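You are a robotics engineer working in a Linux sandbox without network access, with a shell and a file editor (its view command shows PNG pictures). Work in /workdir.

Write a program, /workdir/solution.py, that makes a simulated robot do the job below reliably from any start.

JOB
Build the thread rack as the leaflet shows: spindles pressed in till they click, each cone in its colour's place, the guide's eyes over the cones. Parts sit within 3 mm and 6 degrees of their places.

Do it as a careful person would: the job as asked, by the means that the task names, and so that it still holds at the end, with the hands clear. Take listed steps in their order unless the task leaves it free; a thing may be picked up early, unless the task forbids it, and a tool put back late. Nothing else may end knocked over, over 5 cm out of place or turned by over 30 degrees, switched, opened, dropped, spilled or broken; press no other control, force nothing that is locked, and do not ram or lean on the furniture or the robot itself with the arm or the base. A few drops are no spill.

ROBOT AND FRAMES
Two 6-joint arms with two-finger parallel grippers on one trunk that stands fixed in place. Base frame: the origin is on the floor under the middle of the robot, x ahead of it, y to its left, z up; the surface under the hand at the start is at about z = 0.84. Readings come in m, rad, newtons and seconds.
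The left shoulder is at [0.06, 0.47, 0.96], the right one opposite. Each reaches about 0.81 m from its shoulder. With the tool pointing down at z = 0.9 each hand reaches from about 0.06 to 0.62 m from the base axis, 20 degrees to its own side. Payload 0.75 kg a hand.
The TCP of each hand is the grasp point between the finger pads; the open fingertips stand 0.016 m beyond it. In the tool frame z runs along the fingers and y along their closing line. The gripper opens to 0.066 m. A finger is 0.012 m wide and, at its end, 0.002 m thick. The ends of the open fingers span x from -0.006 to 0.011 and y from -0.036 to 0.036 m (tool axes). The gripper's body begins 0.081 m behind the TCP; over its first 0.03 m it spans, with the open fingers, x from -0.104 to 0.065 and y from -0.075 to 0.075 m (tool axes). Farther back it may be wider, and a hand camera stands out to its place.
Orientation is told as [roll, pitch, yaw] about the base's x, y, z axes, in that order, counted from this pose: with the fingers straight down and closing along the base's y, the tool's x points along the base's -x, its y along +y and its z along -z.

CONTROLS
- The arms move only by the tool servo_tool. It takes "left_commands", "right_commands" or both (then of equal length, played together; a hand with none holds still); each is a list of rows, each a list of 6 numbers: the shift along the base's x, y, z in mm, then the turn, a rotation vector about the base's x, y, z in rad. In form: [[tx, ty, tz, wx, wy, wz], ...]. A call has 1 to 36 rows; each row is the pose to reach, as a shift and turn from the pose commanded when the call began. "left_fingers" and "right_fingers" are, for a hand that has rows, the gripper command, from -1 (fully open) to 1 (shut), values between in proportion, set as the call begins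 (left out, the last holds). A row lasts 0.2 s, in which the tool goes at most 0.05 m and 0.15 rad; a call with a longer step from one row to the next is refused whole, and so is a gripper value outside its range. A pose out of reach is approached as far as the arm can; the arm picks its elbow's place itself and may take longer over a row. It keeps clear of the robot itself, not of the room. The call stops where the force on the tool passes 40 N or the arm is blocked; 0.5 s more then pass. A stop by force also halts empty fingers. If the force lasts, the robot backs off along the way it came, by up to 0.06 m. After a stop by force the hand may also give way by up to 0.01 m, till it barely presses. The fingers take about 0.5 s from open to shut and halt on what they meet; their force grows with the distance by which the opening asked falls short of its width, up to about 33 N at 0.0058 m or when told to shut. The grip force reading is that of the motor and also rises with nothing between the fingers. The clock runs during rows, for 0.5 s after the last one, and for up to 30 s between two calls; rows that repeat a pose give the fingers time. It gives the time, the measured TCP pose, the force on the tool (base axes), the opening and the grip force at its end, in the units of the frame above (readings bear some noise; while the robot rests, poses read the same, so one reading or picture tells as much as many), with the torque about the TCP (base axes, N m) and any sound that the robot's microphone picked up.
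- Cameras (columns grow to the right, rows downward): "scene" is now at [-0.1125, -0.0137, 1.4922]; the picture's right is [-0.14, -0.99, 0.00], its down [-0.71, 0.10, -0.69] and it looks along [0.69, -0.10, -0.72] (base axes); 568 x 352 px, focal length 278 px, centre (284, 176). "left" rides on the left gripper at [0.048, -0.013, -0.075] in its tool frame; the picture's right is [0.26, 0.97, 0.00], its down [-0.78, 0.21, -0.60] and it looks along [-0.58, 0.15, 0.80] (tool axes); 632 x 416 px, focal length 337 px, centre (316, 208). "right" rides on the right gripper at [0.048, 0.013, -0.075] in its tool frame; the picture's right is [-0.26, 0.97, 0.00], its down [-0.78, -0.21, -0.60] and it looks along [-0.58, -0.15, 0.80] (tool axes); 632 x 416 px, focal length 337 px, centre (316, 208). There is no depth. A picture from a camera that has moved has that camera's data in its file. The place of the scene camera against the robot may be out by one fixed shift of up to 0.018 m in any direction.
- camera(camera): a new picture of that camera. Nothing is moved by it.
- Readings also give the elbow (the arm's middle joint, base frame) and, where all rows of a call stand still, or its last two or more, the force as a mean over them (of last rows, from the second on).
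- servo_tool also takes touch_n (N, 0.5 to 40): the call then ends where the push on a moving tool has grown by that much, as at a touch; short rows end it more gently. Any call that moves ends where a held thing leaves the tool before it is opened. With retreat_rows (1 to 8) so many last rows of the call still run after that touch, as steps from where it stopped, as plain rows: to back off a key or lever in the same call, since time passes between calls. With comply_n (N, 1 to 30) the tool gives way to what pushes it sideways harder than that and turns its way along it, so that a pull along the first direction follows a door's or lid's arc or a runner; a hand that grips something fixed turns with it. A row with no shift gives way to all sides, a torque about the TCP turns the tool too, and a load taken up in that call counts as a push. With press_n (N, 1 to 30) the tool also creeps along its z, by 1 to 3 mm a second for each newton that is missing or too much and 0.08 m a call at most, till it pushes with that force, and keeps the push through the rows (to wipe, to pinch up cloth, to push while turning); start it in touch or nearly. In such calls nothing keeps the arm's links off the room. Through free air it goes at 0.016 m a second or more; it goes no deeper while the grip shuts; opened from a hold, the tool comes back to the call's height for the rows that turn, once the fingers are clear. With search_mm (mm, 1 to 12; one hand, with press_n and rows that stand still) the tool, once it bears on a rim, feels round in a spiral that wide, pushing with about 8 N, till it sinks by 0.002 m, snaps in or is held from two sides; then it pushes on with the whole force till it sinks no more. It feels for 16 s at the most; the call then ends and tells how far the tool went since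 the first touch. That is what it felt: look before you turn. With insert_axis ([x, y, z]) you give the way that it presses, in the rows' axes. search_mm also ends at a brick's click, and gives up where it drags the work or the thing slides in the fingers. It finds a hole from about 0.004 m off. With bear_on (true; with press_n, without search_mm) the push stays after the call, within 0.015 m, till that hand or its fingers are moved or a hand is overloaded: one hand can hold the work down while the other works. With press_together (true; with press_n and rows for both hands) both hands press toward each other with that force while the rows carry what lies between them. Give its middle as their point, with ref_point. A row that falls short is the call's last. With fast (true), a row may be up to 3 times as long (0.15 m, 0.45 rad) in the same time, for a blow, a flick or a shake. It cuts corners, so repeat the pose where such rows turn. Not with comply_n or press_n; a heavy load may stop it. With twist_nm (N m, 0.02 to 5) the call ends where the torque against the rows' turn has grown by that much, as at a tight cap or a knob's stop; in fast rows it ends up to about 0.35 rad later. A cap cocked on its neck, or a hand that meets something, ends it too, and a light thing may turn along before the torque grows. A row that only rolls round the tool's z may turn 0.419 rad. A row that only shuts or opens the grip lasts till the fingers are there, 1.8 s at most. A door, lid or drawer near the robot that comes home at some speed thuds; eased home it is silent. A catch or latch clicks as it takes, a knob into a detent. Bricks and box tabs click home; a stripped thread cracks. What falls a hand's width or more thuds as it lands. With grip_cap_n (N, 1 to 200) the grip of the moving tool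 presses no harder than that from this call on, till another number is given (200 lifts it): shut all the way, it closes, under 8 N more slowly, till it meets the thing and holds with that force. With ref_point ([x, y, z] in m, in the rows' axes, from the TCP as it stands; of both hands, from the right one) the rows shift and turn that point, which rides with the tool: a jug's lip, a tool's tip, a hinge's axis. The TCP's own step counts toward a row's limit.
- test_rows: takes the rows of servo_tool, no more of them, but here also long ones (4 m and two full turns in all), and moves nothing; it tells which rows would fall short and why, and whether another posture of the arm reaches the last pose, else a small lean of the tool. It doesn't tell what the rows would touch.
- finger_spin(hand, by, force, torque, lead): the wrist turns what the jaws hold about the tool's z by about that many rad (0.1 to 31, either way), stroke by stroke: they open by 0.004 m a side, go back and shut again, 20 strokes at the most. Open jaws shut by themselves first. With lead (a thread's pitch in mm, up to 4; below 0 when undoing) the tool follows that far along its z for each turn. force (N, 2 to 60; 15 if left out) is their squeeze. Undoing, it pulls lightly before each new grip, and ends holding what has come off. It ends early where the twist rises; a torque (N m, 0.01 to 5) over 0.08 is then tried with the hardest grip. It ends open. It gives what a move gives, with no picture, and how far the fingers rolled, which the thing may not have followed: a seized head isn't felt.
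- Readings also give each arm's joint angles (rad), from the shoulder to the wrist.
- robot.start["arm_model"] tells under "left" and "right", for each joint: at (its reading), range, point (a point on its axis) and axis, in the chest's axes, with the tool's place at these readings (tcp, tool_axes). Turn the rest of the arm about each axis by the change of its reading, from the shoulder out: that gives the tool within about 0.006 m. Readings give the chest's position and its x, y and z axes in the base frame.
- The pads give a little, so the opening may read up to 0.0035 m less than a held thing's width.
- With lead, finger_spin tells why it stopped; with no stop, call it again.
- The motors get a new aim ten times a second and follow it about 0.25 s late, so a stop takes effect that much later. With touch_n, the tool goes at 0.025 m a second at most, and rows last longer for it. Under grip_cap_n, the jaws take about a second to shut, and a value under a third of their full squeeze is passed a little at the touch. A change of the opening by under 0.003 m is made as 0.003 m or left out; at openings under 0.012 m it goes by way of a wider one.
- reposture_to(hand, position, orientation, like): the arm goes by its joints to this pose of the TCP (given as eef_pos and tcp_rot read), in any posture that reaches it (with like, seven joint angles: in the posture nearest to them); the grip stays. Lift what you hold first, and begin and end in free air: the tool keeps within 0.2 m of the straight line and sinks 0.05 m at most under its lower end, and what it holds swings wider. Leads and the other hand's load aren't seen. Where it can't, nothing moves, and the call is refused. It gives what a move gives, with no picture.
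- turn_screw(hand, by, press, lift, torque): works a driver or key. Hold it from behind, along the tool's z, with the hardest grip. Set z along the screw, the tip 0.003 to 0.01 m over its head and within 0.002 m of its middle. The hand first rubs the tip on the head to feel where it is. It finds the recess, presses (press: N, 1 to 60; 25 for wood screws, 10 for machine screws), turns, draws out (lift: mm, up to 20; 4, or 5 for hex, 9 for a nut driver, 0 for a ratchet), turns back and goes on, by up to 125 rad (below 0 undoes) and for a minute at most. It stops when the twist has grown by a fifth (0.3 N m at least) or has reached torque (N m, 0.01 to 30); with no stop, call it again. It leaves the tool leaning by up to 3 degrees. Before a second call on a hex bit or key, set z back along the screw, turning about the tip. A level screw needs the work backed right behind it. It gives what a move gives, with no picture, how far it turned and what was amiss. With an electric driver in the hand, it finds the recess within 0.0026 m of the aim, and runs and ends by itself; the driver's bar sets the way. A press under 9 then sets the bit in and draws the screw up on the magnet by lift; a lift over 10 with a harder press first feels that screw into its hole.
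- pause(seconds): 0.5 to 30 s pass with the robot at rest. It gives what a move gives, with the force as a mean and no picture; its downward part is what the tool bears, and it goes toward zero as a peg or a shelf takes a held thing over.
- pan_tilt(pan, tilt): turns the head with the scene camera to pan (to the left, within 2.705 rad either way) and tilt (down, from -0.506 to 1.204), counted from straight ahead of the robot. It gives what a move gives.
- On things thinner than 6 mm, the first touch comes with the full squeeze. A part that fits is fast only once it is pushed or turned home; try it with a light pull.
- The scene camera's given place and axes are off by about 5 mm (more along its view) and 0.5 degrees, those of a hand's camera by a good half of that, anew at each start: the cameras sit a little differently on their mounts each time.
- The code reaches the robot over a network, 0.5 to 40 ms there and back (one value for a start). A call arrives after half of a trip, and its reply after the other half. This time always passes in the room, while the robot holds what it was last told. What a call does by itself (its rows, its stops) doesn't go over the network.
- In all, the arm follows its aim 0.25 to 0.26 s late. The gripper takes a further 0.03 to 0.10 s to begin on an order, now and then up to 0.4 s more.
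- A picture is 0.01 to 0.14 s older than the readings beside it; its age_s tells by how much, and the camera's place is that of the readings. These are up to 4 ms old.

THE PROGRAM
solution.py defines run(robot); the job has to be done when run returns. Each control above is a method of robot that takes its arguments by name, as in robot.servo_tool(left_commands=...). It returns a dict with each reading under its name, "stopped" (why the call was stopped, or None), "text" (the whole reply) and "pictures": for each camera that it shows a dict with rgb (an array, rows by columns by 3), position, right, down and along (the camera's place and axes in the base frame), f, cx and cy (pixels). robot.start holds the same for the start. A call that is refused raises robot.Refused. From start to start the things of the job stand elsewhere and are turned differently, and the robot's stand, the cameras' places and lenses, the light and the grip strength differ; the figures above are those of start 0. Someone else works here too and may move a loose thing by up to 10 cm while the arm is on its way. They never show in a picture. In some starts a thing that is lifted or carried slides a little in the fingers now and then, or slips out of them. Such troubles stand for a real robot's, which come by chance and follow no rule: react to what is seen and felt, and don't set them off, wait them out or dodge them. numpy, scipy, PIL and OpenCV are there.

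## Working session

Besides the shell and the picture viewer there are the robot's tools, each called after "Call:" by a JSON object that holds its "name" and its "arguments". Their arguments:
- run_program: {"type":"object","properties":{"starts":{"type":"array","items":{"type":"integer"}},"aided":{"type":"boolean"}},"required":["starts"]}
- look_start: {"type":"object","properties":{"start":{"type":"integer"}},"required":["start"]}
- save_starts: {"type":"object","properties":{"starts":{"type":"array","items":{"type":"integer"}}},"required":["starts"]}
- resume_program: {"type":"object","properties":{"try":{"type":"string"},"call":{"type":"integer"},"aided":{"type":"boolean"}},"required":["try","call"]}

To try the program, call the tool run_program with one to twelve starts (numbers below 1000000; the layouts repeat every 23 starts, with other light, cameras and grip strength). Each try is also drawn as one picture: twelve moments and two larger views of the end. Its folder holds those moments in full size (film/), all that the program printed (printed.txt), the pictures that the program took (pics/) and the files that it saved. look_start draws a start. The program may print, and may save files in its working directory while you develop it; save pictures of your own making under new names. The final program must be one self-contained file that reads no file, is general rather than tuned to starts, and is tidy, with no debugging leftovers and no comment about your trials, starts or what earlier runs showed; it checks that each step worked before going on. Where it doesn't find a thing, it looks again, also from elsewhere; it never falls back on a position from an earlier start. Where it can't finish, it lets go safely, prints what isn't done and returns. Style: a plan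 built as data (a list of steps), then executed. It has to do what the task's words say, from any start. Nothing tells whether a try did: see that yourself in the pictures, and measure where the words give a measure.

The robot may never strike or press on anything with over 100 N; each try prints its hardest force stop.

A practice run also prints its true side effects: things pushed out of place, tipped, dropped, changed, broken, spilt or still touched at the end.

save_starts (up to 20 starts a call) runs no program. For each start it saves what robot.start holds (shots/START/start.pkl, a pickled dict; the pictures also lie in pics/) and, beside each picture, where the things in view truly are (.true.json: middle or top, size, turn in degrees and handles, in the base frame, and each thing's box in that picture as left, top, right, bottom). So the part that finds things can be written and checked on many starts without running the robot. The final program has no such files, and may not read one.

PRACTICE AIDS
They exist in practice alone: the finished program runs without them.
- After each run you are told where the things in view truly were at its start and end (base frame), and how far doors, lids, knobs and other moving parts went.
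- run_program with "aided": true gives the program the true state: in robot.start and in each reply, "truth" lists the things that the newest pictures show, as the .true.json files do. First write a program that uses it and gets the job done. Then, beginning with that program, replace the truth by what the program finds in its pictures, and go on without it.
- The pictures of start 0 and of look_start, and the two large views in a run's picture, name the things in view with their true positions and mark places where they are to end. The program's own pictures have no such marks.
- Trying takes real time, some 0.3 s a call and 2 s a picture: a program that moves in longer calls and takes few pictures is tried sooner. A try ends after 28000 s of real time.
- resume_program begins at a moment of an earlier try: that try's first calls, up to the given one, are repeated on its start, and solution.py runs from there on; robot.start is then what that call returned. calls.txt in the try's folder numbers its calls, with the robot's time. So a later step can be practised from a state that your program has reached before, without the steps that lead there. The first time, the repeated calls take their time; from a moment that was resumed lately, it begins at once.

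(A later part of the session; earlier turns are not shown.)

```bash
cd /workdir; sed -n 1100,1560p solution.py
```

```text
        if isinstance(self.parent, Arm):
            return doubts((4, 1.5, 4), (2, 4, 2)), self.parent.pose
        if self.parent:
            return doubts((1, 1, 3 if self.parent.kind.loose else 0.5), (2, 2, 3)), None
        return doubts((5, 5, 0.5), (0.5, 0.5, 4)), pose(self.middle)


@functools.cache
def hand_skin(side, width):
    """Points all over a hand whose fingers stand this many millimetres apart."""
    finger = np.vstack([s.skin(spacing * MM) for s, spacing in zip(FINGERS[1].solids, (5, 11, 14))])
    finger[:, Y] += width * MM / 2
    body = [s.skin(14 * MM) for s in PALM.solids + CAMERA_CASES[side].solids]
    return np.vstack([finger, finger * [1, -1, 1], *body])


def clearance(arm, q, width, obstacles, load=None):
    """Least distance from the obstacles for each set of joint angles; load is (shape, pose in the tool)."""
    q = np.atleast_2d(q)
    tools, _, joints = links(arm.shoulder, q + arm.bend(q))
    skin = hand_skin(arm.side, round(width / MM))
    margins = np.minimum(0.07 * norm(skin[:, [X, Z]] - [0.004, 0.016]), 0.008)
    if load:
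        skin = np.vstack([skin, apply(load[1], load[0].skin)])
        margins = np.pad(margins, (0, len(skin) - len(margins)))
    hand = skin @ np.swapaxes(tools[:, :3, :3], 1, 2) + tools[:, None, :3, 3]
    room = norm(hand[:, ::8, :2] - arm.shoulder[:2]).min(1) - 0.12
    limb_radii = np.array([ball.solids[0].r for ball in LIMB_BALLS[2:]]) + 0.008
    for points, sizes in ((hand, margins), (LIMB_WEIGHTS[2:] @ joints, limb_radii)):
        low, high = points.min(1), points.max(1)
        for shape, where in obstacles:
            corners, rim = apply(where, shape.corners), 0.03 + sizes.max()
            box = corners.min(0) - rim, corners.max(0) + rim
            near = np.flatnonzero(((high > box[0]) & (low < box[1])).all(1))
            i, k = np.nonzero(((points[near] > box[0]) & (points[near] < box[1])).all(2))
            if len(i):
                np.minimum.at(room, near[i], shape.distance(apply(inverse(where), points[near[i], k])) - sizes[k])
    return np.minimum(room, 0.03)


def joint_path(arm, corners):
    """Joint angles, a row apart, along straight legs, slow at both ends."""
    fine = np.vstack([corners[:1]] + [np.linspace(a, b, 41)[1:] for a, b in zip(corners, corners[1:])])
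    places = links(arm.shoulder, fine)[0][:, :3, 3]
    reach, spin = (0.026, 0.09) if arm.held else (0.034, 0.115)
    rows = np.maximum(norm(np.diff(places, axis=0)) / reach, norm(np.diff(fine, axis=0)) / spin)
    rows = np.r_[0, np.cumsum(rows + 1e-9)]
    ramp = np.arange(1, int(rows[-1]) + 5)
    pace = np.cumsum(np.minimum(1, np.minimum(ramp, ramp[::-1]) / 4))
    return np.array([np.interp(pace / pace[-1] * rows[-1], rows, joint) for joint in fine.T]).T


class Cell:
    """The arms and the things, and free ways among them."""

    def __init__(self, robot):
        self.robot, self.belief, self.mishaps = robot, Belief(), (Trouble, robot.Refused)
        self.arms = [Arm(robot, self.belief, name) for name in SIDES]
        self.arms[0].partner, self.arms[1].partner = self.arms[::-1]
        self.things, self.furniture = [], [(DECK, pose()), (TABLE_TOP, pose((0.4, 0, BOARD_TOP)))]
        self.board = self.add("board", Kind(BOARD, floor=True))
        self.dice = np.random.default_rng(0)

    def add(self, name, kind):
        self.things.append(Thing(self.belief, name, kind))
        return self.things[-1]

    @property
    def located(self):
        return [thing for thing in self.things if thing.known]

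    @property
    def placed(self):
        """The located things, and the missing ones at their likeliest places."""
        return [thing for thing in self.things if thing.offset is not None]

    def obstacles(self, *without):
        return self.furniture + [(thing.shape, thing.pose) for thing in self.placed if thing not in without]

    def detours(self, arm, start, goal):
        """Sets of joint angles to pass through on a way, the plainest first."""
        def raised(q, height, back=0.0):
            return np.clip(arm.angles_for(lifted(backed(arm.tool(q), back), height)), LOWEST, HIGHEST)

        def nudged(q):
            return raised(q, *self.dice.uniform(0, 0.05, 2) * self.dice.integers(0, 2, 2))

        def drawn_back(q, angle):
            return np.clip(q + [0, -angle, 0.6 * angle, 0, 0, 0], LOWEST, HIGHEST)

        yield []
        for height in (0.03, 0.07, 0.12, 0.2):
            yield [raised((start + goal) / 2, height)]
            yield [raised(start, height), raised(goal, height)]
            yield [drawn_back(start, 3 * height), drawn_back(goal, 3 * height)]
        for _ in range(60):
            vias = [drawn_back(raised(q, self.dice.uniform(0, 0.1)), self.dice.uniform(0, 0.8)) for q in (start, goal)]
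            vias = [np.clip(q + self.dice.normal(0, 0.12, 6), LOWEST, HIGHEST) for q in vias]
            yield [nudged(start), *vias, nudged(goal)]

    def route(self, arm, goal, width):
        """A path with room to spare all the way, failing that the roomiest one that is free, or None."""
        obstacles = self.obstacles(arm.held) + arm.partner.solids()
        load = arm.held and (arm.held.shape, inverse(arm.pose) @ arm.held.pose)
        ends = clearance(arm, [arm.q, goal], width, obstacles, load)
        if ends[1] < -1 * MM:
            return None
        best, most = None, 0.0
        for vias in self.detours(arm, arm.q, goal):
            path = joint_path(arm, [arm.q, *vias, goal])
            places = links(arm.shoulder, np.vstack([arm.q, path]))[0][:, :3, 3]
            gone = np.cumsum(norm(np.diff(places, axis=0)))
            needed = np.minimum(TRAVEL_ROOM, np.minimum(ends[0] + 0.15 * gone, ends[1] + 0.15 * (gone[-1] - gone)))
            room = clearance(arm, path, width, obstacles, load) + 2.5 * MM
            if (room > needed).all():
                return path
            spare = np.min((room - np.minimum(needed, 9 * MM))[room <= needed])
            if spare > most:
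                best, most = path, spare
        return best

    def travel(self, arm, goal, opening=None):
        """Takes an arm to these joint angles, after the other arm has made way if need be."""
        width = max(arm.width, opening or 0)
        path = self.route(arm, goal, width)
        if path is None and not arm.partner.held and self.park(arm.partner):
            path = self.route(arm, goal, width)
        if path is None:
            raise Trouble(f"the {arm.name} arm has no free way")
        arm.follow(path, opening)

    def park(self, arm):
        """Draws an arm back to its own side. Tells whether it had to move."""
        goal = np.r_[PARKED * [arm.side, 1, 1], np.clip(arm.q[3], -0.6, 0.6), 1.0, arm.q[5]]
        if norm(goal[:3] - arm.q[:3]) < 0.1:
            return False
        path = self.route(arm, np.clip(goal, LOWEST, HIGHEST), arm.width)
        if path is None:
            raise Trouble(f"the {arm.name} arm has no free way back")
        arm.follow(path)
        return True

    def make_way(self, arm, q, width):
        """Parks the other arm if it is idle and near where this one is about to work."""
        if not arm.partner.held and clearance(arm, q, width, arm.partner.solids()).min() < 20 * MM:
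            self.park(arm.partner)


# ---------------------------------------------------------------------------
# Looking round the cell, and finding things in it
# ---------------------------------------------------------------------------
FOUND_RATINGS = (0.65, 0.45)
SEARCH_AREA = np.array([[0.2, -0.85], [0.8, 0.65]])
SWEEP = [(x, y) for y in (0, 200, -200, 420, -420) for x in (-80, 130)]
GRID = 2 * MM
MAT_SPOTS = np.array(list(itertools.product(range(-135, 136, 18), range(-345, 346, 23), [0]))) * MM
RESTING_DOUBT = doubts((8, 8, 0.3), (0.3, 0.3, 10))
TIPPED_DOUBT = doubts((8, 8, 4), (12, 12, 10))
PERCHED_DOUBT = doubts(9, 12)
PERCHES = (8 * MM, 18 * MM)
SLID_DOUBT = doubts((3, 0.5, 3), (2, 4, 2))


class Lookout(Cell):
    """Keeps the belief up to what the three cameras show."""

    def __init__(self, robot):
        super().__init__(robot)
        self.head = Body(self.belief, "scene")
        self.fingers = [finger for arm in self.arms for finger in arm.fingers.values()]
        self.disproved, self.casts = [], {}

    def blockers(self, view, *without):
        """All that may hide things in a view, as (shape, pose, margin)."""
        limbs = [(*solid, 8 * MM) for arm in self.arms if arm is not view.arm for solid in arm.solids()[:-2]]
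        return limbs + [(b.shape, b.pose, b.rim) for b in self.located + self.fingers if b not in without]

    def balance(self, view):
        """Takes the colour cast out of a picture, going by the mat."""
        points = apply(self.board.pose, MAT_SPOTS)
        points = points[view.unhidden(points, self.blockers(view, self.board))]
        columns, rows = view.project(points).round().astype(int).T
        if len(rows) >= 30:
            self.casts[view.camera] = np.median(view.tints[rows, columns], 0) - MAT_TINT
        view.tints -= self.casts.get(view.camera, 0)

    def snapshot(self, arm):
        camera = arm.camera if arm else self.head
        picture = self.robot.camera(camera=camera.name)["pictures"][camera.name]
        if camera.offset is None:
            axes = Rotation.from_matrix(np.c_[picture["right"], picture["down"], picture["along"]]).as_matrix()
            camera.put(pose(picture["position"], axes), doubts(10, 0.5))
        return View(picture, camera, arm)

    def study(self, view, bodies, fresh=()):
        """Fits bodies to a picture; view.sights tells how well each was seen."""
        view.sights.update(Observation(view, bodies, self.blockers(view, *bodies)).refine(fresh))

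    def look(self, arm=None, wanted=None):
        """Takes a picture with a hand's camera or, with no arm, the head's, and brings the belief up to it.
        Shiny rods often show badly, so only a wanted one can be missed."""
        view = self.snapshot(arm)
        self.study(view, self.placed + (self.fingers if arm else []))
        self.balance(view)
        loose = [thing for thing in self.placed if thing.kind.loose and not thing.mounted
                 and thing.parent not in self.arms and (thing is wanted or thing.missing or not thing.kind.rod)]
        doubted = [thing for thing in loose if thing.known and view.misses(thing, 0.6) and view.sees(thing)]
        for thing in loose:
            self.review(view, thing)
        self.disproved += [(thing.kind, thing.middle) for thing in loose if arm and view.misses(thing)]
        self.seek(view)
        for thing in doubted:
            thing.missing = False
        for thing in self.located if arm else ():
            thing.seen_close |= view.sees(thing, 0.6)
            if thing.parent is None and thing.right_way_round < math.inf and view.sees(thing):
                self.compare_ends(view, thing)
        return view

    def review(self, view, thing):
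        """Notes whether a thing is missing from its place, or back in it."""
        needed = 0.45 if thing.kind.rod else 0.6
        if not thing.missing:
            thing.missing = view.misses(thing, needed)
        elif view.sees(thing, needed) and not self.is_phantom(view, thing.kind, thing.middle):
            thing.missing = False
        elif view.arm and thing.parent and view.shows(view.project(thing.middle)):
            self.seek_above(view, thing)
        if thing.missing and thing.lost_at is None:
            thing.lost_at = thing.middle

    def compare_ends(self, view, thing):
        """Takes a lying rod to be the other way round once the pictures, most of all the close ones, speak for it."""
        other_way = thing.kind.end_for_end(thing.pose)
        this, other = (self.try_guess(view, thing, where, PERCHED_DOUBT / 4)[0] for where in (thing.pose, other_way))
        thing.right_way_round += (this - other) / norm(thing.middle - view.camera.pose[:3, 3]) ** 2
        if thing.right_way_round < 0:
            thing.right_way_round *= -1
            thing.put(other_way, PERCHED_DOUBT / 3, about=pose(thing.middle))
            self.study(view, [thing], [thing])

    def vantage(self, arm, points, distances, steepness, obstacles):
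        """Joint angles from which a hand's camera sees most of these points, at about this angle from above."""
        target, mount = points.mean(0), inverse(arm.pose) @ arm.camera.pose
        outward = heading(target - arm.shoulder)
        tools = []
        for distance, aside, tilt in itertools.product(distances, range(-75, 76, 15), range(5, 111, 10)):
            axes = grip_axes(outward + aside * DEG, tilt * DEG)
            tools.append(pose(target - axes @ apply(mount, unit([0, -0.22, 1]) * distance), axes))
        tools = np.array(tools)
        q = arm.angles_for(tools)
        tools, q = tools[joint_room(q) > 0.05], q[joint_room(q) > 0.05]
        eyes = tools @ mount
        sight = target - eyes[:, :3, 3]
        cost = (np.abs(np.arccos(-unit(sight)[:, Z]) - steepness) + 4 * np.abs(norm(sight) - distances[0])
                + 0.08 * norm(q - arm.q))
        best = []
        for batch in np.array_split(np.argsort(cost), 4):
            if len(best) < 20 and len(batch):
                room = clearance(arm, q[batch], WIDEST, obstacles)
                cost[batch] += 100 * np.maximum(TRAVEL_ROOM - 2 * MM - room, 0)
                best = sorted([*best, *batch[room > 12 * MM]], key=cost.__getitem__)[:30]
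        for i in best:
            local = apply(inverse(eyes[i]), points)
            hidden = (np.abs(local[:, :2]) > local[:, 2:] * [0.88, 0.56]).any(1)
            for shape, where in obstacles + arm.solids(q[i], WIDEST)[-2:]:
                back = inverse(where)
                hidden |= shape.hides(apply(back, points), apply(back, eyes[i, :3, 3]), 0)
            cost[i] += 3 * hidden.mean()
        return q[min(best, key=cost.__getitem__)] if best else None

    def inspect(self, arm, spot, steepness, wanted=None):
        """Looks at a spot with a hand's camera. Returns the view, or None if the hand cannot get there."""
        q = self.vantage(arm, np.atleast_2d(spot), (0.3, 0.24, 0.36), steepness, self.obstacles())
        if q is None:
            return None
        self.make_way(arm, q, WIDEST)
        path = self.route(arm, q, WIDEST)
        if path is None:
            return None
        arm.follow(path, WIDEST)
        return self.look(arm, wanted)

    def find_board(self, view):
        """Locates the board by its mat."""
        xs, ys = (np.arange(*ends, 4 * MM) for ends in SEARCH_AREA.T)
        ground = np.dstack([*np.meshgrid(xs, ys, indexing="ij"), np.full((len(xs), len(ys)), BOARD_TOP)])
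        for tint in MAT_IN_ANY_LIGHT:
            mat = cv2.remap(view.likeness(tint), view.project(ground).astype(np.float32), None, cv2.INTER_LINEAR) > 0.2
            labels, count = ndimage.label(ndimage.binary_opening(ndimage.binary_closing(mat, None, 2), None, 2))
            for label in range(1, count + 1):
                centre, sides, angle = cv2.minAreaRect((ground[labels == label, :2] / MM).astype(np.float32))
                if norm(np.sort(sides) * MM - 2 * BOARD_HALF) < 0.06:
                    yaw = wrap(angle * DEG + (sides[0] > sides[1]) * math.pi / 2, math.pi)
                    where = pose([*np.array(centre) * MM, BOARD_TOP], rot(Z, yaw))
                    self.board.put(where, doubts((50, 50, 0.2), (0.05, 0.05, 3)))
                    return True
        return False

    def resting(self, shape, rotation, spot):
        """How a shape rests with its middle over a spot, perhaps tipped over an edge, and the doubts of that pose."""
        points, height, deviations = (shape.skin - shape.middle) @ rotation.T, TABLE, RESTING_DOUBT
        for floor in self.located:
            if floor.kind.floor and floor.shape is not shape:
                far_corner, back = floor.shape.solids[0].corners.max(0), inverse(floor.pose)
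                top = floor.pose[Z, 3] + far_corner[Z]
                low = np.vstack([np.zeros(3), points[points[:, Z] <= points[:, Z].min() + abs(top - height)]])
                outside = (np.abs(apply(back, low + [*spot[:2], top])) - far_corner)[:, :2].max(1)
                if outside[0] < 0:
                    height = top
                elif outside.min() < -2 * MM:
                    outward = -unit(low[outside < 0].mean(0) * [1, 1, 0])
                    span = (low @ outward).max() - (low[outside < 0] @ outward).max()
                    tip = turn(np.cross(UP, outward) * math.atan2(top - height, span))
                    rotation, points = tip @ rotation, points @ tip.T
                if outside[0] > -8 * MM and outside.min() < 6 * MM:
                    deviations = TIPPED_DOUBT
        return pose([*spot[:2], height - points[:, Z].min()] - rotation @ shape.middle, rotation), deviations

    def uncovered(self, view, points):
        """Which points of a grid a view shows, if the floors are taken to hide nothing."""
        return view.unhidden(points, self.blockers(view, *[thing for thing in self.things if thing.kind.floor]))

    def floor_numbers(self, view, points):
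        """Numbers the points by the bare floor that a view shows behind each, well inside its edges; else 0."""
        numbers = np.zeros(len(points), int)
        blockers = self.blockers(view) + [(t.shape, t.pose, 0) for t in self.placed if t.missing and not t.kind.rod]
        floors = [(BARE_TABLE, self.board.pose)] + [(t.shape, t.pose) for t in self.located if t.kind.floor]
        for number, (shape, where) in enumerate(floors, 1):
            slab = shape.solids[0].corners
            behind = view.point_at(view.project(points), where[Z, 3] + slab[:, Z].max() + 2.5 * MM)
            local = apply(inverse(where), behind)
            inside = (np.minimum(local - slab.min(0), slab.max(0) - local)[:, :2] > 5 * MM).all(1)
            inside[inside] = view.unhidden(behind[inside], blockers)
            numbers[inside] = number
        return numbers * (unit(view.camera.pose[:3, 3] - points)[:, Z] > 0.5)

    def seeds(self, view, kind):
        """(pixel, stances, worth) where a thing of this kind may be: its colour is there, or a rod stands out."""
        def over_the_grid(measure):
            coarse = points[::2, ::2]
            values = measure(view, coarse.reshape(-1, 3)).reshape(coarse.shape[:2])
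            return values.repeat(2, 0).repeat(2, 1)[:len(ys), :len(xs)]

        xs, ys = (np.arange(*ends, GRID) for ends in kind.area.T)
        height, size = kind.anchor[Z] if kind.stances else kind.girth / 2, kind.girth / GRID
        points = apply(self.board.pose, np.dstack([*np.meshgrid(xs, ys), np.full((len(ys), len(xs)), height)]))
        pixels = view.project(points).astype(np.float32)
        if kind.stances:
            shown = over_the_grid(self.uncovered)
            likeness = cv2.remap(view.likeness(kind.tint), pixels, None, cv2.INTER_LINEAR) * shown
            blobs = cv2.GaussianBlur(likeness, (0, 0), size / 4) - 0.6 * cv2.GaussianBlur(likeness, (0, 0), size)
            return [(pixels[spot], kind.stances, 1.0) for spot in peaks(blobs, 0.08, size, 9)]
        floors = over_the_grid(self.floor_numbers)
        marked = standing_out(cv2.remap(view.tints, pixels, None, cv2.INTER_LINEAR), floors, size)
        scores, headings = rod_scores(marked, kind.shape.height / GRID, size)
        headings = (headings + heading(self.board.pose[:3, X])) / DEG
        return [(pixels[spot], turned(90, [headings[spot]]), min(1, scores[spot] / 0.55))
                for spot in peaks(scores, 0.3, 0.4 * kind.shape.height / GRID, 4)]

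    def guesses(self, view, kind):
        """(rating, pose, doubts, worth of the seed) for a thing of this kind at each seed, the best first."""
        shape, found = kind.shape, []
        own_fingers = [(*solid, 1 * MM) for solid in view.arm.solids()[-2:]] if view.arm else []

        def placed(pixel, rotation):
            height = BOARD_TOP + kind.anchor[Z] * abs(rotation[Z, Z])
            for _ in range(3):
                middle = view.point_at(pixel, height) + rotation @ (shape.middle - kind.anchor)
                where, deviations = self.resting(shape, rotation, middle)
                height = apply(where, kind.anchor)[Z]
            return where, deviations

        def slid(pixel, rotation, repeats):
            before, _ = placed(pixel, rotation)
            pixels, normals, depth, _ = view.lay_out(view.trace(shape, before, own_fingers), before)
            if len(pixels) < 12:
                return 0.0, before, RESTING_DOUBT
            reach = int(0.7 * view.focal * min(shape.size, 2 * kind.girth) / depth.mean()) + 2
            score, shift = view.slide(pixels, normals, reach)[0]
            where, deviations = placed(pixel + shift, rotation)
            if repeats and norm(gap(before, where)[3:]) > 4 * DEG:
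                return slid(pixel + shift, rotation, repeats - 1)
            return score * kind.plausibility(view, where), where, deviations

        for seed, stances, worth in self.seeds(view, kind):
            rated = sorted((slid(seed, rotation, 1) for rotation in stances), key=lambda guess: -guess[0])
            found += [(score * worth, where, deviations, worth) for score, where, deviations in rated[:3] if score > 0]
        return sorted(found, key=lambda guess: -guess[0])

    def try_guess(self, view, thing, where, deviations, holder=None, reaches=NEAR_REACHES):
        """Fits a thing from a guessed pose and rates the fit; the belief is left as it was."""
        kept = self.belief.value.copy(), self.belief.cov.copy(), dict(vars(thing))
        blockers = self.blockers(view, thing)
        self.belief.cov[:] = 0
        thing.put(where, deviations, holder, holder.pose if holder else pose(apply(where, thing.shape.middle)))
        support, count = Observation(view, [thing], blockers).refine([thing], reaches)[thing]
        where = thing.pose
        self.belief.value, self.belief.cov, thing.__dict__ = kept
        return support * min(1, count / 25), where

    def is_phantom(self, view, kind, middle):
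        """Whether the head sees a thing where a hand's camera has found none."""
        return not view.arm and any(kind is other and norm(middle - spot) < 20 * MM for other, spot in self.disproved)

    def credibility(self, view, kind, where):
        """What a fit's rating is worth: by its colour, by how much of it shows, and by whether it can be there."""
        shape, middle = kind.shape, apply(where, kind.shape.middle)
        body = apply(where, np.vstack([shape.skin, kind.anchor]))
        if min(other.shape.distance(apply(inverse(other.pose), body)).min() for other in self.located) < -4.5 * MM:
            return 0.0
        taken = any(other.kind is kind and norm(other.middle - middle) < 0.7 * kind.girth for other in self.located)
        if taken or body[:, Z].min() < TABLE - 4 * MM or self.is_phantom(view, kind, middle):
            return 0.0
        shown, whole = (len(view.trace(shape, where, blockers).points) for blockers in (self.blockers(view), []))
        return kind.plausibility(view, where) * min(1.0, 0.45 + 0.7 * shown / max(whole, 1))

    def improve(self, view, thing, support, where):
        """Tries poses near a middling fit, since the thing may be perched on something."""
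        middle = pose(thing.shape.middle)
        for _ in range(8):
            if 0.35 < support < 0.8:
                guess = where @ middle @ small_move(self.dice.normal(0, PERCHED_DOUBT / 2)) @ inverse(middle)
                tried = self.try_guess(view, thing, guess, PERCHED_DOUBT, reaches=WIDE_REACHES)
                support, where = max((support, where), tried, key=lambda fit: fit[0])
        return support, where

    def candidates(self, view, lost):
        """(rating, pose, doubts) of fits for lost things of one kind, the best first. They are likelier near
        where they were lost. A hand's camera also tries them perched on something."""
        def nearness(where):
            middle = apply(where, thing.shape.middle)
            distances = [0 if t.lost_at is None else norm((middle - t.lost_at)[:2]) for t in lost]
            return np.interp(min(distances), [0.12, 0.25], [1, 0.8 if thing.kind.tint else 0.6])

        def rated(support, where, deviations, worth):
            rating = support * worth * nearness(where) * self.credibility(view, thing.kind, where)
            return rating, where, deviations, support, worth

        found, thing = [], lost[0]
        may_perch = view.arm and thing.kind.grips
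        guesses = sorted(self.guesses(view, thing.kind), key=lambda guess: -guess[0] * nearness(guess[1]))
        for _, guess, deviations, worth in guesses[:2 * len(lost) + 3]:
            support, where = self.try_guess(view, thing, guess, deviations)
            found.append(rated(support, where, deviations, worth))
            sight = view.camera.pose[:3, 3] - apply(guess, thing.shape.middle)
            for height in PERCHES if may_perch and support < 0.75 else ():
                perched = moved(guess, sight * height / sight[Z])
                support, where = self.try_guess(view, thing, perched, PERCHED_DOUBT, reaches=WIDE_REACHES)
                found.append(rated(support - 0.1, where, PERCHED_DOUBT, worth))
        for rating, where, _, support, worth in sorted(found, key=lambda fit: -fit[0])[:2] if may_perch else ():
            if rating > 0.3:
                support, where = self.improve(view, thing, support, where)
                found.append(rated(support - 0.1, where, PERCHED_DOUBT, worth))
        return [fit[:3] for fit in sorted(found, key=lambda fit: -fit[0])]

    def seek(self, view):
        """Seeks all lost things in a picture, first the plain ones, which may hide part of the others."""
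        kinds = dict.fromkeys(thing.kind for thing in self.things if thing.kind.loose)
        for needed, kind in itertools.product(FOUND_RATINGS, kinds):
            lost = [thing for thing in self.things if thing.kind is kind and not thing.known and not thing.mounted]
```

```bash
cd /workdir; sed -n 1560,2010p solution.py
```

```text
            lost = [thing for thing in self.things if thing.kind is kind and not thing.known and not thing.mounted]
            for rating, where, deviations in self.candidates(view, lost) if lost else ():
                if not lost or rating < needed or not self.credibility(view, kind, where):
                    continue
                middle = apply(where, kind.shape.middle)
                thing = min(lost, key=lambda t: 0.2 if t.offset is None else norm(t.middle - middle))
                if not view.sees(thing) or rating > view.sights[thing][0] * kind.plausibility(view, thing.pose) + 0.08:
                    lost.remove(thing)
                    self.note_find(view, thing, where, deviations)

    def note_find(self, view, thing, where, deviations):
        """Takes a thing to be at a new pose. A rod that lies much as it did is the same way round as it was."""
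        if thing.kind.rod:
            along = where[:3, Z] @ thing.pose[:3, Z]
            where = thing.kind.end_for_end(where) if along < 0 else where
            thing.right_way_round = thing.right_way_round if abs(along) > 0.7 else 0.0
        thing.put(where, deviations * [4, 4, 1, 1, 1, 1], about=pose(apply(where, thing.shape.middle)))
        thing.seen_close = False
        self.study(view, [thing], [thing])

    def seek_above(self, view, thing):
        """Finds a thing that is not in its seat because it is stuck above it, or askew."""
        tried = [self.try_guess(view, thing, lifted(thing.pose, height), PERCHED_DOUBT, reaches=WIDE_REACHES)
                 for height in np.arange(0, thing.depth + 10 * MM, 5 * MM)]
        best = sorted(tried, key=lambda fit: -fit[0])[:3]
        support, where = max((self.improve(view, thing, *fit) for fit in best), key=lambda fit: fit[0])
        if support > 0.7 and norm((apply(where, thing.shape.middle) - thing.middle)[:2]) < 20 * MM:
            thing.depth = max(0.0, thing.depth - where[Z, 3] + thing.pose[Z, 3])
            thing.put(where, PERCHED_DOUBT / 2, thing.parent, pose(apply(where, thing.shape.middle)))
            self.study(view, [thing], [thing])

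    def swung_poses(self, view, arm, start):
        """(score, pose) for the thing in a hand, swung about the line on which the fingers close."""
        thing, blockers, plane = arm.held, self.blockers(view, arm.held), arm.pose[:3, [X, Z]]
        for angle in range(-30, 31, 3):
            where = arm.pose @ pose(rotation=rot(Y, angle * DEG)) @ inverse(arm.pose) @ start
            pixels, normals, _, rates = view.lay_out(view.trace(thing.shape, where, blockers), where)
            if len(pixels) >= 12:
                slopes = rates[..., :3].mean(0) @ plane
                for score, shift in view.slide(pixels, normals, 45, 1)[:2]:
                    slid = plane @ np.linalg.solve(slopes.T @ slopes + 600 ** 2 * np.eye(2), slopes.T @ shift)
                    yield score - 4 * norm(slid), moved(where, slid)

    def sunk_poses(self, view, arm, start):
        """(score, pose) for the thing in a hand, slid along its own axis."""
        thing, blockers = arm.held, self.blockers(view, arm.held)
        poses, scores = [start @ pose(UP * height) for height in np.arange(-45, 30, 1.0) * MM], []
        for where in poses:
            pixels, normals, _, _ = view.lay_out(view.trace(thing.shape, where, blockers), where)
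            offsets, clear = view.nearest_edges(pixels, normals, 3) if len(pixels) else (0, 0)
            scores.append(np.sum(clear * np.exp(-0.5 * (offsets / 2.5) ** 2) - 0.4))
        return [(scores[i], poses[i]) for i in np.flatnonzero(scores == ndimage.maximum_filter1d(scores, 5))]

    def refit_held(self, view, arm, gripped, earlier):
        """Finds a thing anew that may have slid or swung in the fingers from this pose in the tool's axes.
        A good fit in one of the earlier views, taken with the hand at the same place, speaks for a pose too."""
        def evidence(where):
            trace = view.trace(thing.shape, where, self.blockers(view, thing))
            borne_out = max([0.6] + [self.try_guess(other, thing, where, SLID_DOUBT / 2, arm)[0] for other in earlier])
            return (view.support(trace, where) - 0.4) * min(len(trace.points), 150) + 100 * borne_out

        thing = arm.held
        for poses, needed in ((self.sunk_poses, 0.65), (self.swung_poses, 0.65), (self.sunk_poses, 0.9)):
            if view.misses(thing, needed):
                start = arm.pose @ gripped if needed < 0.9 else thing.pose
                guesses = sorted(poses(view, arm, start), key=lambda guess: -guess[0])[:4]
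                tried = [self.try_guess(view, thing, where, SLID_DOUBT, arm, WIDE_REACHES) for _, where in guesses]
                support, where = max(tried, key=lambda fit: evidence(fit[1]), default=(0, None))
                if support > max(0.45, view.sights[thing][0] + 0.03) and evidence(where) > evidence(thing.pose) + 6:
                    thing.put(where, SLID_DOUBT, arm, arm.pose)
                    self.study(view, [thing], [thing])

    def turn_head(self, pan, tilt):
        self.robot.pan_tilt(pan=pan, tilt=tilt)
        self.head.offset = None

    def inspect_in_turn(self, sights, enough, wanted=None):
        """Looks at one (spot, steepness) after another with the nearest hand that gets there, till it is enough."""
        for spot, steepness in sights:
            for arm in sorted(self.arms, key=lambda arm: norm(spot - arm.shoulder)):
                if enough():
                    return
                if not arm.held and self.inspect(arm, spot, steepness, wanted):
                    break

    def search(self, things):
        """Looks for lost things from one place after another, till one of them is found."""
        for arm in self.arms:
            self.park(arm)
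        self.look()
        sights = list(itertools.product([t.lost_at for t in things if t.lost_at is not None], (0.2, 0.6)))
        sights += [(apply(self.board.pose, np.array([x, y, 20]) * MM), 0.3) for x, y in SWEEP]
        self.inspect_in_turn(sights, lambda: any(thing.known for thing in things))

    def make_sure_of(self, thing):
        """Finds a thing, and has a hand's camera bear out what only the head has seen."""
        for _ in range(2):
            if not thing.known:
                self.search([thing])
            if thing.known:
                self.inspect_in_turn([(thing.middle, 0.2), (thing.middle, 0.6)],
                                     lambda: thing.seen_close or not thing.known, thing)
            if thing.known or thing.offset is None:
                return


# ---------------------------------------------------------------------------
# The kinds of things: how they look, rest and are gripped
# ---------------------------------------------------------------------------
TIP_MIDDLE = 4.5
LOWER_TIP, UPPER_TIP = (-0.5, 15.4), (9.5, 16.3)


@dataclasses.dataclass(frozen=True)
class Grip:
    """A way to grip a thing, in mm and degrees: the point `pinch` (x, z) of the tool goes to the thing's `spot`.
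    A grip that `gives` serves to pass the thing to the other hand. The fingers `dip` lower, if the ground lets them."""
    spot: tuple
    pinch: tuple
    tilts: range
    best_tilt: float
    width: float
    opening: float
    gives: bool = False
    azimuth: float = 0
    cost: float = 0
    dip: float = 0


@dataclasses.dataclass(frozen=True)
class Hold:
    """The tool's pose in a thing's own axes."""
    pose: np.ndarray
    grip: Grip
    cost: float


@dataclasses.dataclass(frozen=True, eq=False)
class Kind:
    """A kind of thing. It is sought in its `area` of the board by the `tint` of its `coloured` solids, in any of its
    `stances`, or else as a lying rod. It may be set down in its `rests`. Others may stand on a `floor`."""
    shape: Shape
    grips: tuple = ()
    symmetry: int = 36
    tint: Tint = None
    girth: float = 0.0
    stances: tuple = ()
    rests: tuple = ()
    coloured: slice = dataclasses.field(default_factory=lambda: slice(None))
    area: np.ndarray = dataclasses.field(default_factory=lambda: TABLE_AREA)
    floor: bool = False
    soft: bool = False

    @property
    def loose(self):
        return bool(self.stances or self.grips)

    @property
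    def rod(self):
        return self.loose and not self.stances

    def anchor(self):
        return np.vstack([solid.corners for solid in self.shape.solids[self.coloured]]).mean(0)

    def turns(self):
        """The turns about its own z that leave the thing as it is."""
        return np.array([pose(rotation=rot(Z, 2 * math.pi * i / self.symmetry)) for i in range(self.symmetry)])

    def holds(self):
        holds = []
        for grip in self.grips:
            for tilt, camera_below in itertools.product(grip.tilts, (False, True)):
                axes = grip_axes(grip.azimuth * DEG, tilt * DEG) @ rot(Z, math.pi * camera_below)
                pinch = [2 * TIP_MIDDLE - grip.pinch[0] if camera_below else grip.pinch[0], 0, grip.pinch[1]]
                holds.append(Hold(pose((grip.spot - axes @ pinch) * MM, axes), grip,
                                  grip.cost + abs(tilt - grip.best_tilt) / 40 + 2.5 * camera_below))
        return holds

    def end_for_end(self, where):
        return where @ pose(2 * self.shape.middle, rot(X, math.pi))

    def plausibility(self, view, where):
        if not self.tint:
            return 1.0
        return min(1, 1.6 * view.tinted(self, where)) * (1 if lean(where) < 45 * DEG else 0.85)


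def turned(tilt, headings):
    return tuple(rot(Z, a * DEG) @ rot(Y, tilt * DEG) for a in headings)


UPRIGHT = turned(0, [0])
ALL_ROUND = range(0, 360, 15)
BLACK = Tint((-0.06, 0.07, -0.4), (0.1, 0.1, 0.55))
GREY = Tint((-0.07, 0.06, 0.45), (0.07, 0.05, 0.35))
CREAM = Tint((-0.02, -0.04, 0.92), (0.1, 0.1, 0.25))
THREADS = {"red": Tint((0.93, 0.04, -0.2), (0.3, 0.2, 0.5)), "yellow": Tint((0.17, -0.85, 0.3), (0.2, 0.35, 0.6)),
           "blue": Tint((-0.34, 0.6, 0.0), (0.2, 0.2, 0.6))}

BASE_KIND = Kind(BASE, (), 1, CREAM, 0.11, turned(0, range(-48, 49, 6)), coloured=slice(1),
                 area=np.outer([-0.9, 0.9], BOARD_HALF), floor=True)
SPINDLE_KIND = Kind(SPINDLE, (Grip((0, 0, 36), (3.5, 5), range(25, 86, 5), 45, 10, 32),
                              Grip((0, 0, 54), (3.5, 5), range(25, 86, 5), 45, 10, 32, cost=0.8),
                              Grip((0, 0, 72), (3.5, 5), range(25, 86, 5), 45, 10, 32, cost=2),
                              Grip((3.5, 0, 38), UPPER_TIP, range(40, 86, 5), 60, 10, 28, cost=2),
                              Grip((0, 0, 75), (3.5, 7), range(45, 86, 10), 65, 10, 28, gives=True)),
                    girth=0.01, rests=turned(90, range(0, 360, 90)))
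PAD_KIND = Kind(PAD, (Grip((0, 0, 5.5), (1.5, 12), range(0, 51, 5), 25, 55.8, 66, dip=1.5),), 36, GREY, 0.05,
                UPRIGHT, UPRIGHT, soft=True)
HOLDER_KIND = Kind(HOLDER, (Grip((0, 0, 21), (3, 9), range(0, 91, 6), 30, 33, 56),), 36, BLACK, 0.034,
                   UPRIGHT + turned(97, ALL_ROUND), UPRIGHT)
CONE_KINDS = {colour: Kind(CONE, (Grip((0, 0, 62), (3.5, 6), range(30, 91, 5), 50, 45, 66),), 36, tint, 0.045,
                           UPRIGHT + turned(95.7, ALL_ROUND), UPRIGHT, slice(1, 2)) for colour, tint in THREADS.items()}
MAST_KIND = Kind(MAST, tuple(Grip((x, 0, z), pinch, range(45, 96, 5), 70, 12, 34, gives=z < 150, cost=cost)
                             for z in (185, 170, 105, 90)
                             for x, pinch, cost in ((0, (3.5, 4), 0), (4.5, UPPER_TIP, 1))),
                 4, girth=0.012, rests=turned(90, range(0, 360, 90)))
GUIDE_KIND = Kind(GUIDE, (Grip((2, 0, 13.5), LOWER_TIP, range(20, 56, 5), 45, 21.4, 40),
                          Grip((3, 0, 16.5), LOWER_TIP, range(60, 96, 5), 70, 21.4, 40),
                          Grip((0, 45, 2.5), LOWER_TIP, range(5, 46, 10), 25, 9, 30, gives=True, azimuth=-90),
                          Grip((0, -45, 2.5), LOWER_TIP, range(5, 46, 10), 25, 9, 30, gives=True, azimuth=90)),
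                  1, BLACK, 0.018, turned(0, range(-90, 91, 6)), turned(0, (-30, 0, 30)), slice(2))


# ---------------------------------------------------------------------------
# Choosing arms and grips that take a thing from where it is to its seat
# ---------------------------------------------------------------------------
STANDOFF = 55 * MM
HOVER = 20 * MM
DETOUR_COST = 5.0
FAILURE_COST = 2.5
STEADY_ELBOW = 0.65


@dataclasses.dataclass(frozen=True)
class Seat:
    """A thing's place in the axes of its host, how far it slides down to it, how well it must be aimed,
    and the forces to press it home with. A host that `tips` may be left leaning in its own seat."""
    host: Thing
    offset: np.ndarray
    depth: float
    play: float
    forces: tuple = ()
    clicks: bool = False
    tips: bool = False

    @property
    def pose(self):
        return self.host.pose @ self.offset

    def off_plumb(self, thing):
        """The level shift that brings a thing to where this seat is when the host stands upright."""
        return ((self.host.parent.pose @ self.host.offset @ self.offset) - thing.pose)[:3, 3] * [1, 1, 0]


class Station:
    """A pose at which an arm grips or lets go of a thing, and what each hold costs there.
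    The fingers may come close to the ground, but keep away from the other obstacles.
    A stretched arm moves too roughly for the close fit of a rod."""

    def __init__(self, arm, thing, holds, where, rise, ground, others, failures):
        self.arm, self.thing, self.holds, self.rise, self.others, self.known = arm, thing, holds, rise, others, {}
        kind = thing.kind
        self.ground, self.slack = ground + [(kind.shape, where)], 1.0 if len(holds) == 1 else 0.0
        self.tools = tools = where @ kind.turns @ np.array([hold.pose for hold in holds])[:, None]
        self.q = q = arm.angles_for([tools, backed(tools, STANDOFF / 2.5), backed(tools, STANDOFF),
                                     pose(UP * rise) @ tools])
        room, sweep = joint_room(q).min(0), np.abs(q - q[0]).max((0, -1))
        self.costs = (6 * np.maximum(0.3 - room, 0) + 4 * np.abs(tools[..., Z, Y]) + sweep
                      + 0.25 * np.abs(q[0, ..., 3]) + 0.1 * np.abs(q[0, ..., 5]))
        if kind.rod and rise > HOVER:
            self.costs += 25 * np.maximum(STEADY_ELBOW - q[3, ..., 2], 0)
        for failed in failures:
            self.costs += FAILURE_COST * (norm(q[0] - failed) < 0.4)
        self.costs[(room < 0.05 - 0.06 * self.slack) | (sweep > 1.1 + 0.2 * self.slack)] = np.inf
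        self.bounds = self.costs.min(1)

    def best(self, index):
        """Cost and tool pose of the best way round to use a hold."""
        if index not in self.known:
            usable = np.argsort(self.costs[index])[:max(1, np.isfinite(self.costs[index]).sum())]
            q, opening = self.q[:, index, usable], self.holds[index].grip.opening * MM
            low = clearance(self.arm, q[:3].reshape(-1, 6), opening, self.ground).reshape(3, -1).min(0)
            room = clearance(self.arm, q.reshape(-1, 6), opening, self.others).reshape(4, -1).min(0)
            costs = self.costs[index, usable] + 200 * np.maximum(15 * MM - room, 0)
            costs += (1 - self.slack) * 500 * np.maximum(1 * MM - low, 0)
            costs[(low < -(1 + 4 * self.slack) * MM) | (room < (2 - 3 * self.slack) * MM)] = np.inf
            self.known[index] = costs.min(), self.tools[index, usable[costs.argmin()]]
        return self.known[index]


class InHand:
    """Stands for the station at which a thing was gripped, once it is in the hand."""
    bounds = np.zeros(1)

    def __init__(self, arm):
        self.arm, self.thing, self.holds = arm, arm.held, [Hold(inverse(arm.held.pose) @ arm.pose, arm.grip, 0.0)]

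    def best(self, _):
        return 0.0, self.arm.pose


@dataclasses.dataclass
class Leg:
    """One arm carries a thing from one station to the next."""
    cost: float
    source: Station
    target: Station
    index: int

    @property
    def arm(self):
        return self.source.arm

    @property
    def hold(self):
        return self.source.holds[self.index]

    @property
    def end(self):
        """The thing's pose at the target, turned as the hand will have it."""
        return self.target.best(self.index)[1] @ inverse(self.hold.pose)


def cheapest_leg(source, target, giving=(False,)):
    """The leg with the hold that suits both stations best."""
    own = np.array([hold.cost if hold.grip.gives in giving else np.inf for hold in source.holds])
    bounds, best = own + source.bounds + target.bounds, Leg(np.inf, source, target, 0)
    for index in np.argsort(bounds):
        if bounds[index] >= best.cost:
            break
        cost = own[index] + source.best(index)[0]
        if cost < best.cost and cost + target.best(index)[0] < best.cost:
            best = Leg(cost + target.best(index)[0], source, target, index)
    return best


def cost_of(legs):
    return sum(leg.cost for leg in legs) + DETOUR_COST * (len(legs) - 1)


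def cheapest(legs):
    return min(legs, key=lambda leg: leg.cost)


class Planner(Lookout):
    """Weighs the ways to a seat: with one hand, from hand to hand, or by way of a free spot."""

    def __init__(self, robot):
        super().__init__(robot)
        self.failures = {arm: [] for arm in self.arms}

    def station(self, arm, thing, where, rise, holds=None, extra=(), without=None):
        floors = [other for other in self.placed if other.kind.floor or other is thing.parent]
        ground = self.furniture[:2] + [(floor.shape, floor.pose) for floor in floors]
        others = self.obstacles(thing, without, *floors)[2:] + list(extra)
        return Station(arm, thing, holds or thing.kind.holds, where, rise, ground, others, self.failures[arm])

    def sources(self, thing, without=None):
        """Where each arm would get a thing from."""
        if thing.parent in self.arms:
            return [InHand(thing.parent)]
        rise = HOVER + (thing.depth if thing.parent else 10 * MM)
        return [self.station(arm, thing, thing.pose, rise, without=without) for arm in self.arms]

    def leg_to(self, thing, sources, where, rise, giving=(False,)):
        return cheapest(cheapest_leg(source, self.station(source.arm, thing, where, rise, source.holds), giving)
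                        for source in sources)

    def free_spots(self, thing, shunned=None):
        """Poses in which a thing could rest with room round it, well apart, those best in reach first."""
        grid = np.array(list(itertools.product(range(-132, 121, 12), range(-516, 517, 12), [0]))) * MM
        spots, found, chosen = apply(self.board.pose, grid), [], []
        reach = np.max([norm(spots[:, :2] - arm.shoulder[:2]) for arm in self.arms], axis=0)
        for rotation in thing.kind.rests:
            skin = (thinned(thing.shape.skin, 12 * MM) - thing.shape.middle) @ rotation.T
            points = (spots[:, None] + skin - UP * skin[:, Z].min()).reshape(-1, 3)
            room = np.min([other.shape.distance(apply(inverse(other.pose), points)).reshape(len(spots), -1).min(1)
                           for other in self.placed if other not in (thing, self.board)], axis=0)
            inside = (BOARD_HALF - np.abs(grid[:, None, :2] + skin[:, :2])).min(2)
            on_mat = inside > 0
            usable = (room > 7 * MM) & ((on_mat.mean(1) > 0.8) | ~on_mat.any(1) & (np.abs(grid[:, Y]) > 0.43))
            usable &= (grid[:, X] + skin[:, X].min() > TABLE_AREA[0, X] + 0.02)
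            costs = reach + 4 * np.maximum(30 * MM - room, 0) + 2 * np.maximum(25 * MM - np.abs(inside).min(1), 0)
            if shunned is not None:
                costs += 3 * np.maximum(0.2 - norm(spots - shunned), 0)
            found += [(costs[i], spots[i], rotation) for i in np.flatnonzero(usable)]
        for _, spot, rotation in sorted(found, key=lambda entry: entry[0]):
            apart = (15 + len(chosen)) * MM
            if all(norm(spot - other) > apart for other, turned in chosen if turned is rotation):
                chosen.append((spot, rotation))
        return [self.resting(thing.shape, rotation, spot)[0] for spot, rotation in chosen]

    def relays(self, thing, sources, targets):
        """Ways on which the thing is set down and gripped anew."""
        count = 0
        for spot in self.free_spots(thing):
            first = self.leg_to(thing, sources, spot, HOVER, (False, True))
            if first.cost < np.inf:
                middles = [self.station(arm, thing, spot, HOVER) for arm in self.arms]
                legs = [first, cheapest(map(cheapest_leg, middles, targets))]
                if thing.kind.grips[-1].gives and legs[1].cost > DETOUR_COST + 2:
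                    legs = min([legs] + [[first] + way for way in self.handovers(thing, middles, targets)], key=cost_of)
                yield legs
                count += cost_of(legs) < np.inf
                if count == 5:
                    return

    def handovers(self, thing, sources, targets):
        """Ways on which one hand passes the thing to the other in the air."""
        sources = [source for source in sources
                   if any(hold.grip.gives and source.bounds[i] < np.inf for i, hold in enumerate(source.holds))]
        for source, x, y, yaw in itertools.product(sources, (0.38, 0.46), (-0.06, 0.06), (-45, 0, 45)):
            meeting = pose((x, y, 1.06 - thing.shape.height / 2.5), rot(Z, yaw * DEG))
            first = self.leg_to(thing, [source], meeting, 0, (True,))
            if first.cost < np.inf:
                q = first.arm.angles_for(first.target.best(first.index)[1])
                yield [first, self.takeover(thing, first.arm, q, first.end, targets)]

    def takeover(self, thing, giver, q, where, targets):
        """The leg of the hand that takes a thing over from a giver whose joints stand at q."""
        taken = self.station(giver.partner, thing, where, 0, extra=giver.solids(q, 34 * MM))
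        return cheapest_leg(taken, targets[self.arms.index(giver.partner)])

    def targets(self, thing, seat):
        return [self.station(arm, thing, seat.pose, seat.depth + HOVER) for arm in self.arms]

    def plan_legs(self, things, seat, without=None):
        """The cheapest way to take one of these things to a seat, if need be as though another were not there."""
        sources = {thing: self.sources(thing, without) for thing in things}
        ways = [[self.leg_to(thing, sources[thing], seat.pose, seat.depth + HOVER)] for thing in things]
        for detours in (self.handovers, self.relays):
            if min(map(cost_of, ways)) > DETOUR_COST + (2 if len(ways) == len(things) else 12):
                ways += [way for thing in things for way in detours(thing, sources[thing], self.targets(thing, seat))]
        return min(ways, key=cost_of)


# ---------------------------------------------------------------------------
# Picking things up and putting them in place
# ---------------------------------------------------------------------------
GRIPPED_DOUBT = doubts((2, 0.5, 2), (1.5, 3, 1.5))
CREEP_DOUBT = doubts((0.4, 0.1, 0.4), (0.2, 0.6, 0.2))
KNOCKED_DOUBT = doubts((1, 0.2, 1), (0.6, 2, 0.6))
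NUDGED_DOUBT = doubts((1.5, 1.5, 0.2), (0.3, 0.3, 1))
SEATED_DOUBT = doubts((0.7, 0.7, 4), (1, 1, 1))
CLICKED_DOUBT = doubts(0.2, 0.3)
LEANING_DOUBT = doubts(0.4, 1.2)
FEELING_ROUND = [np.zeros(3)] + [rot(Z, 2.4 * i)[:, X] * 0.55 * math.sqrt(i) for i in range(1, 10)]
```

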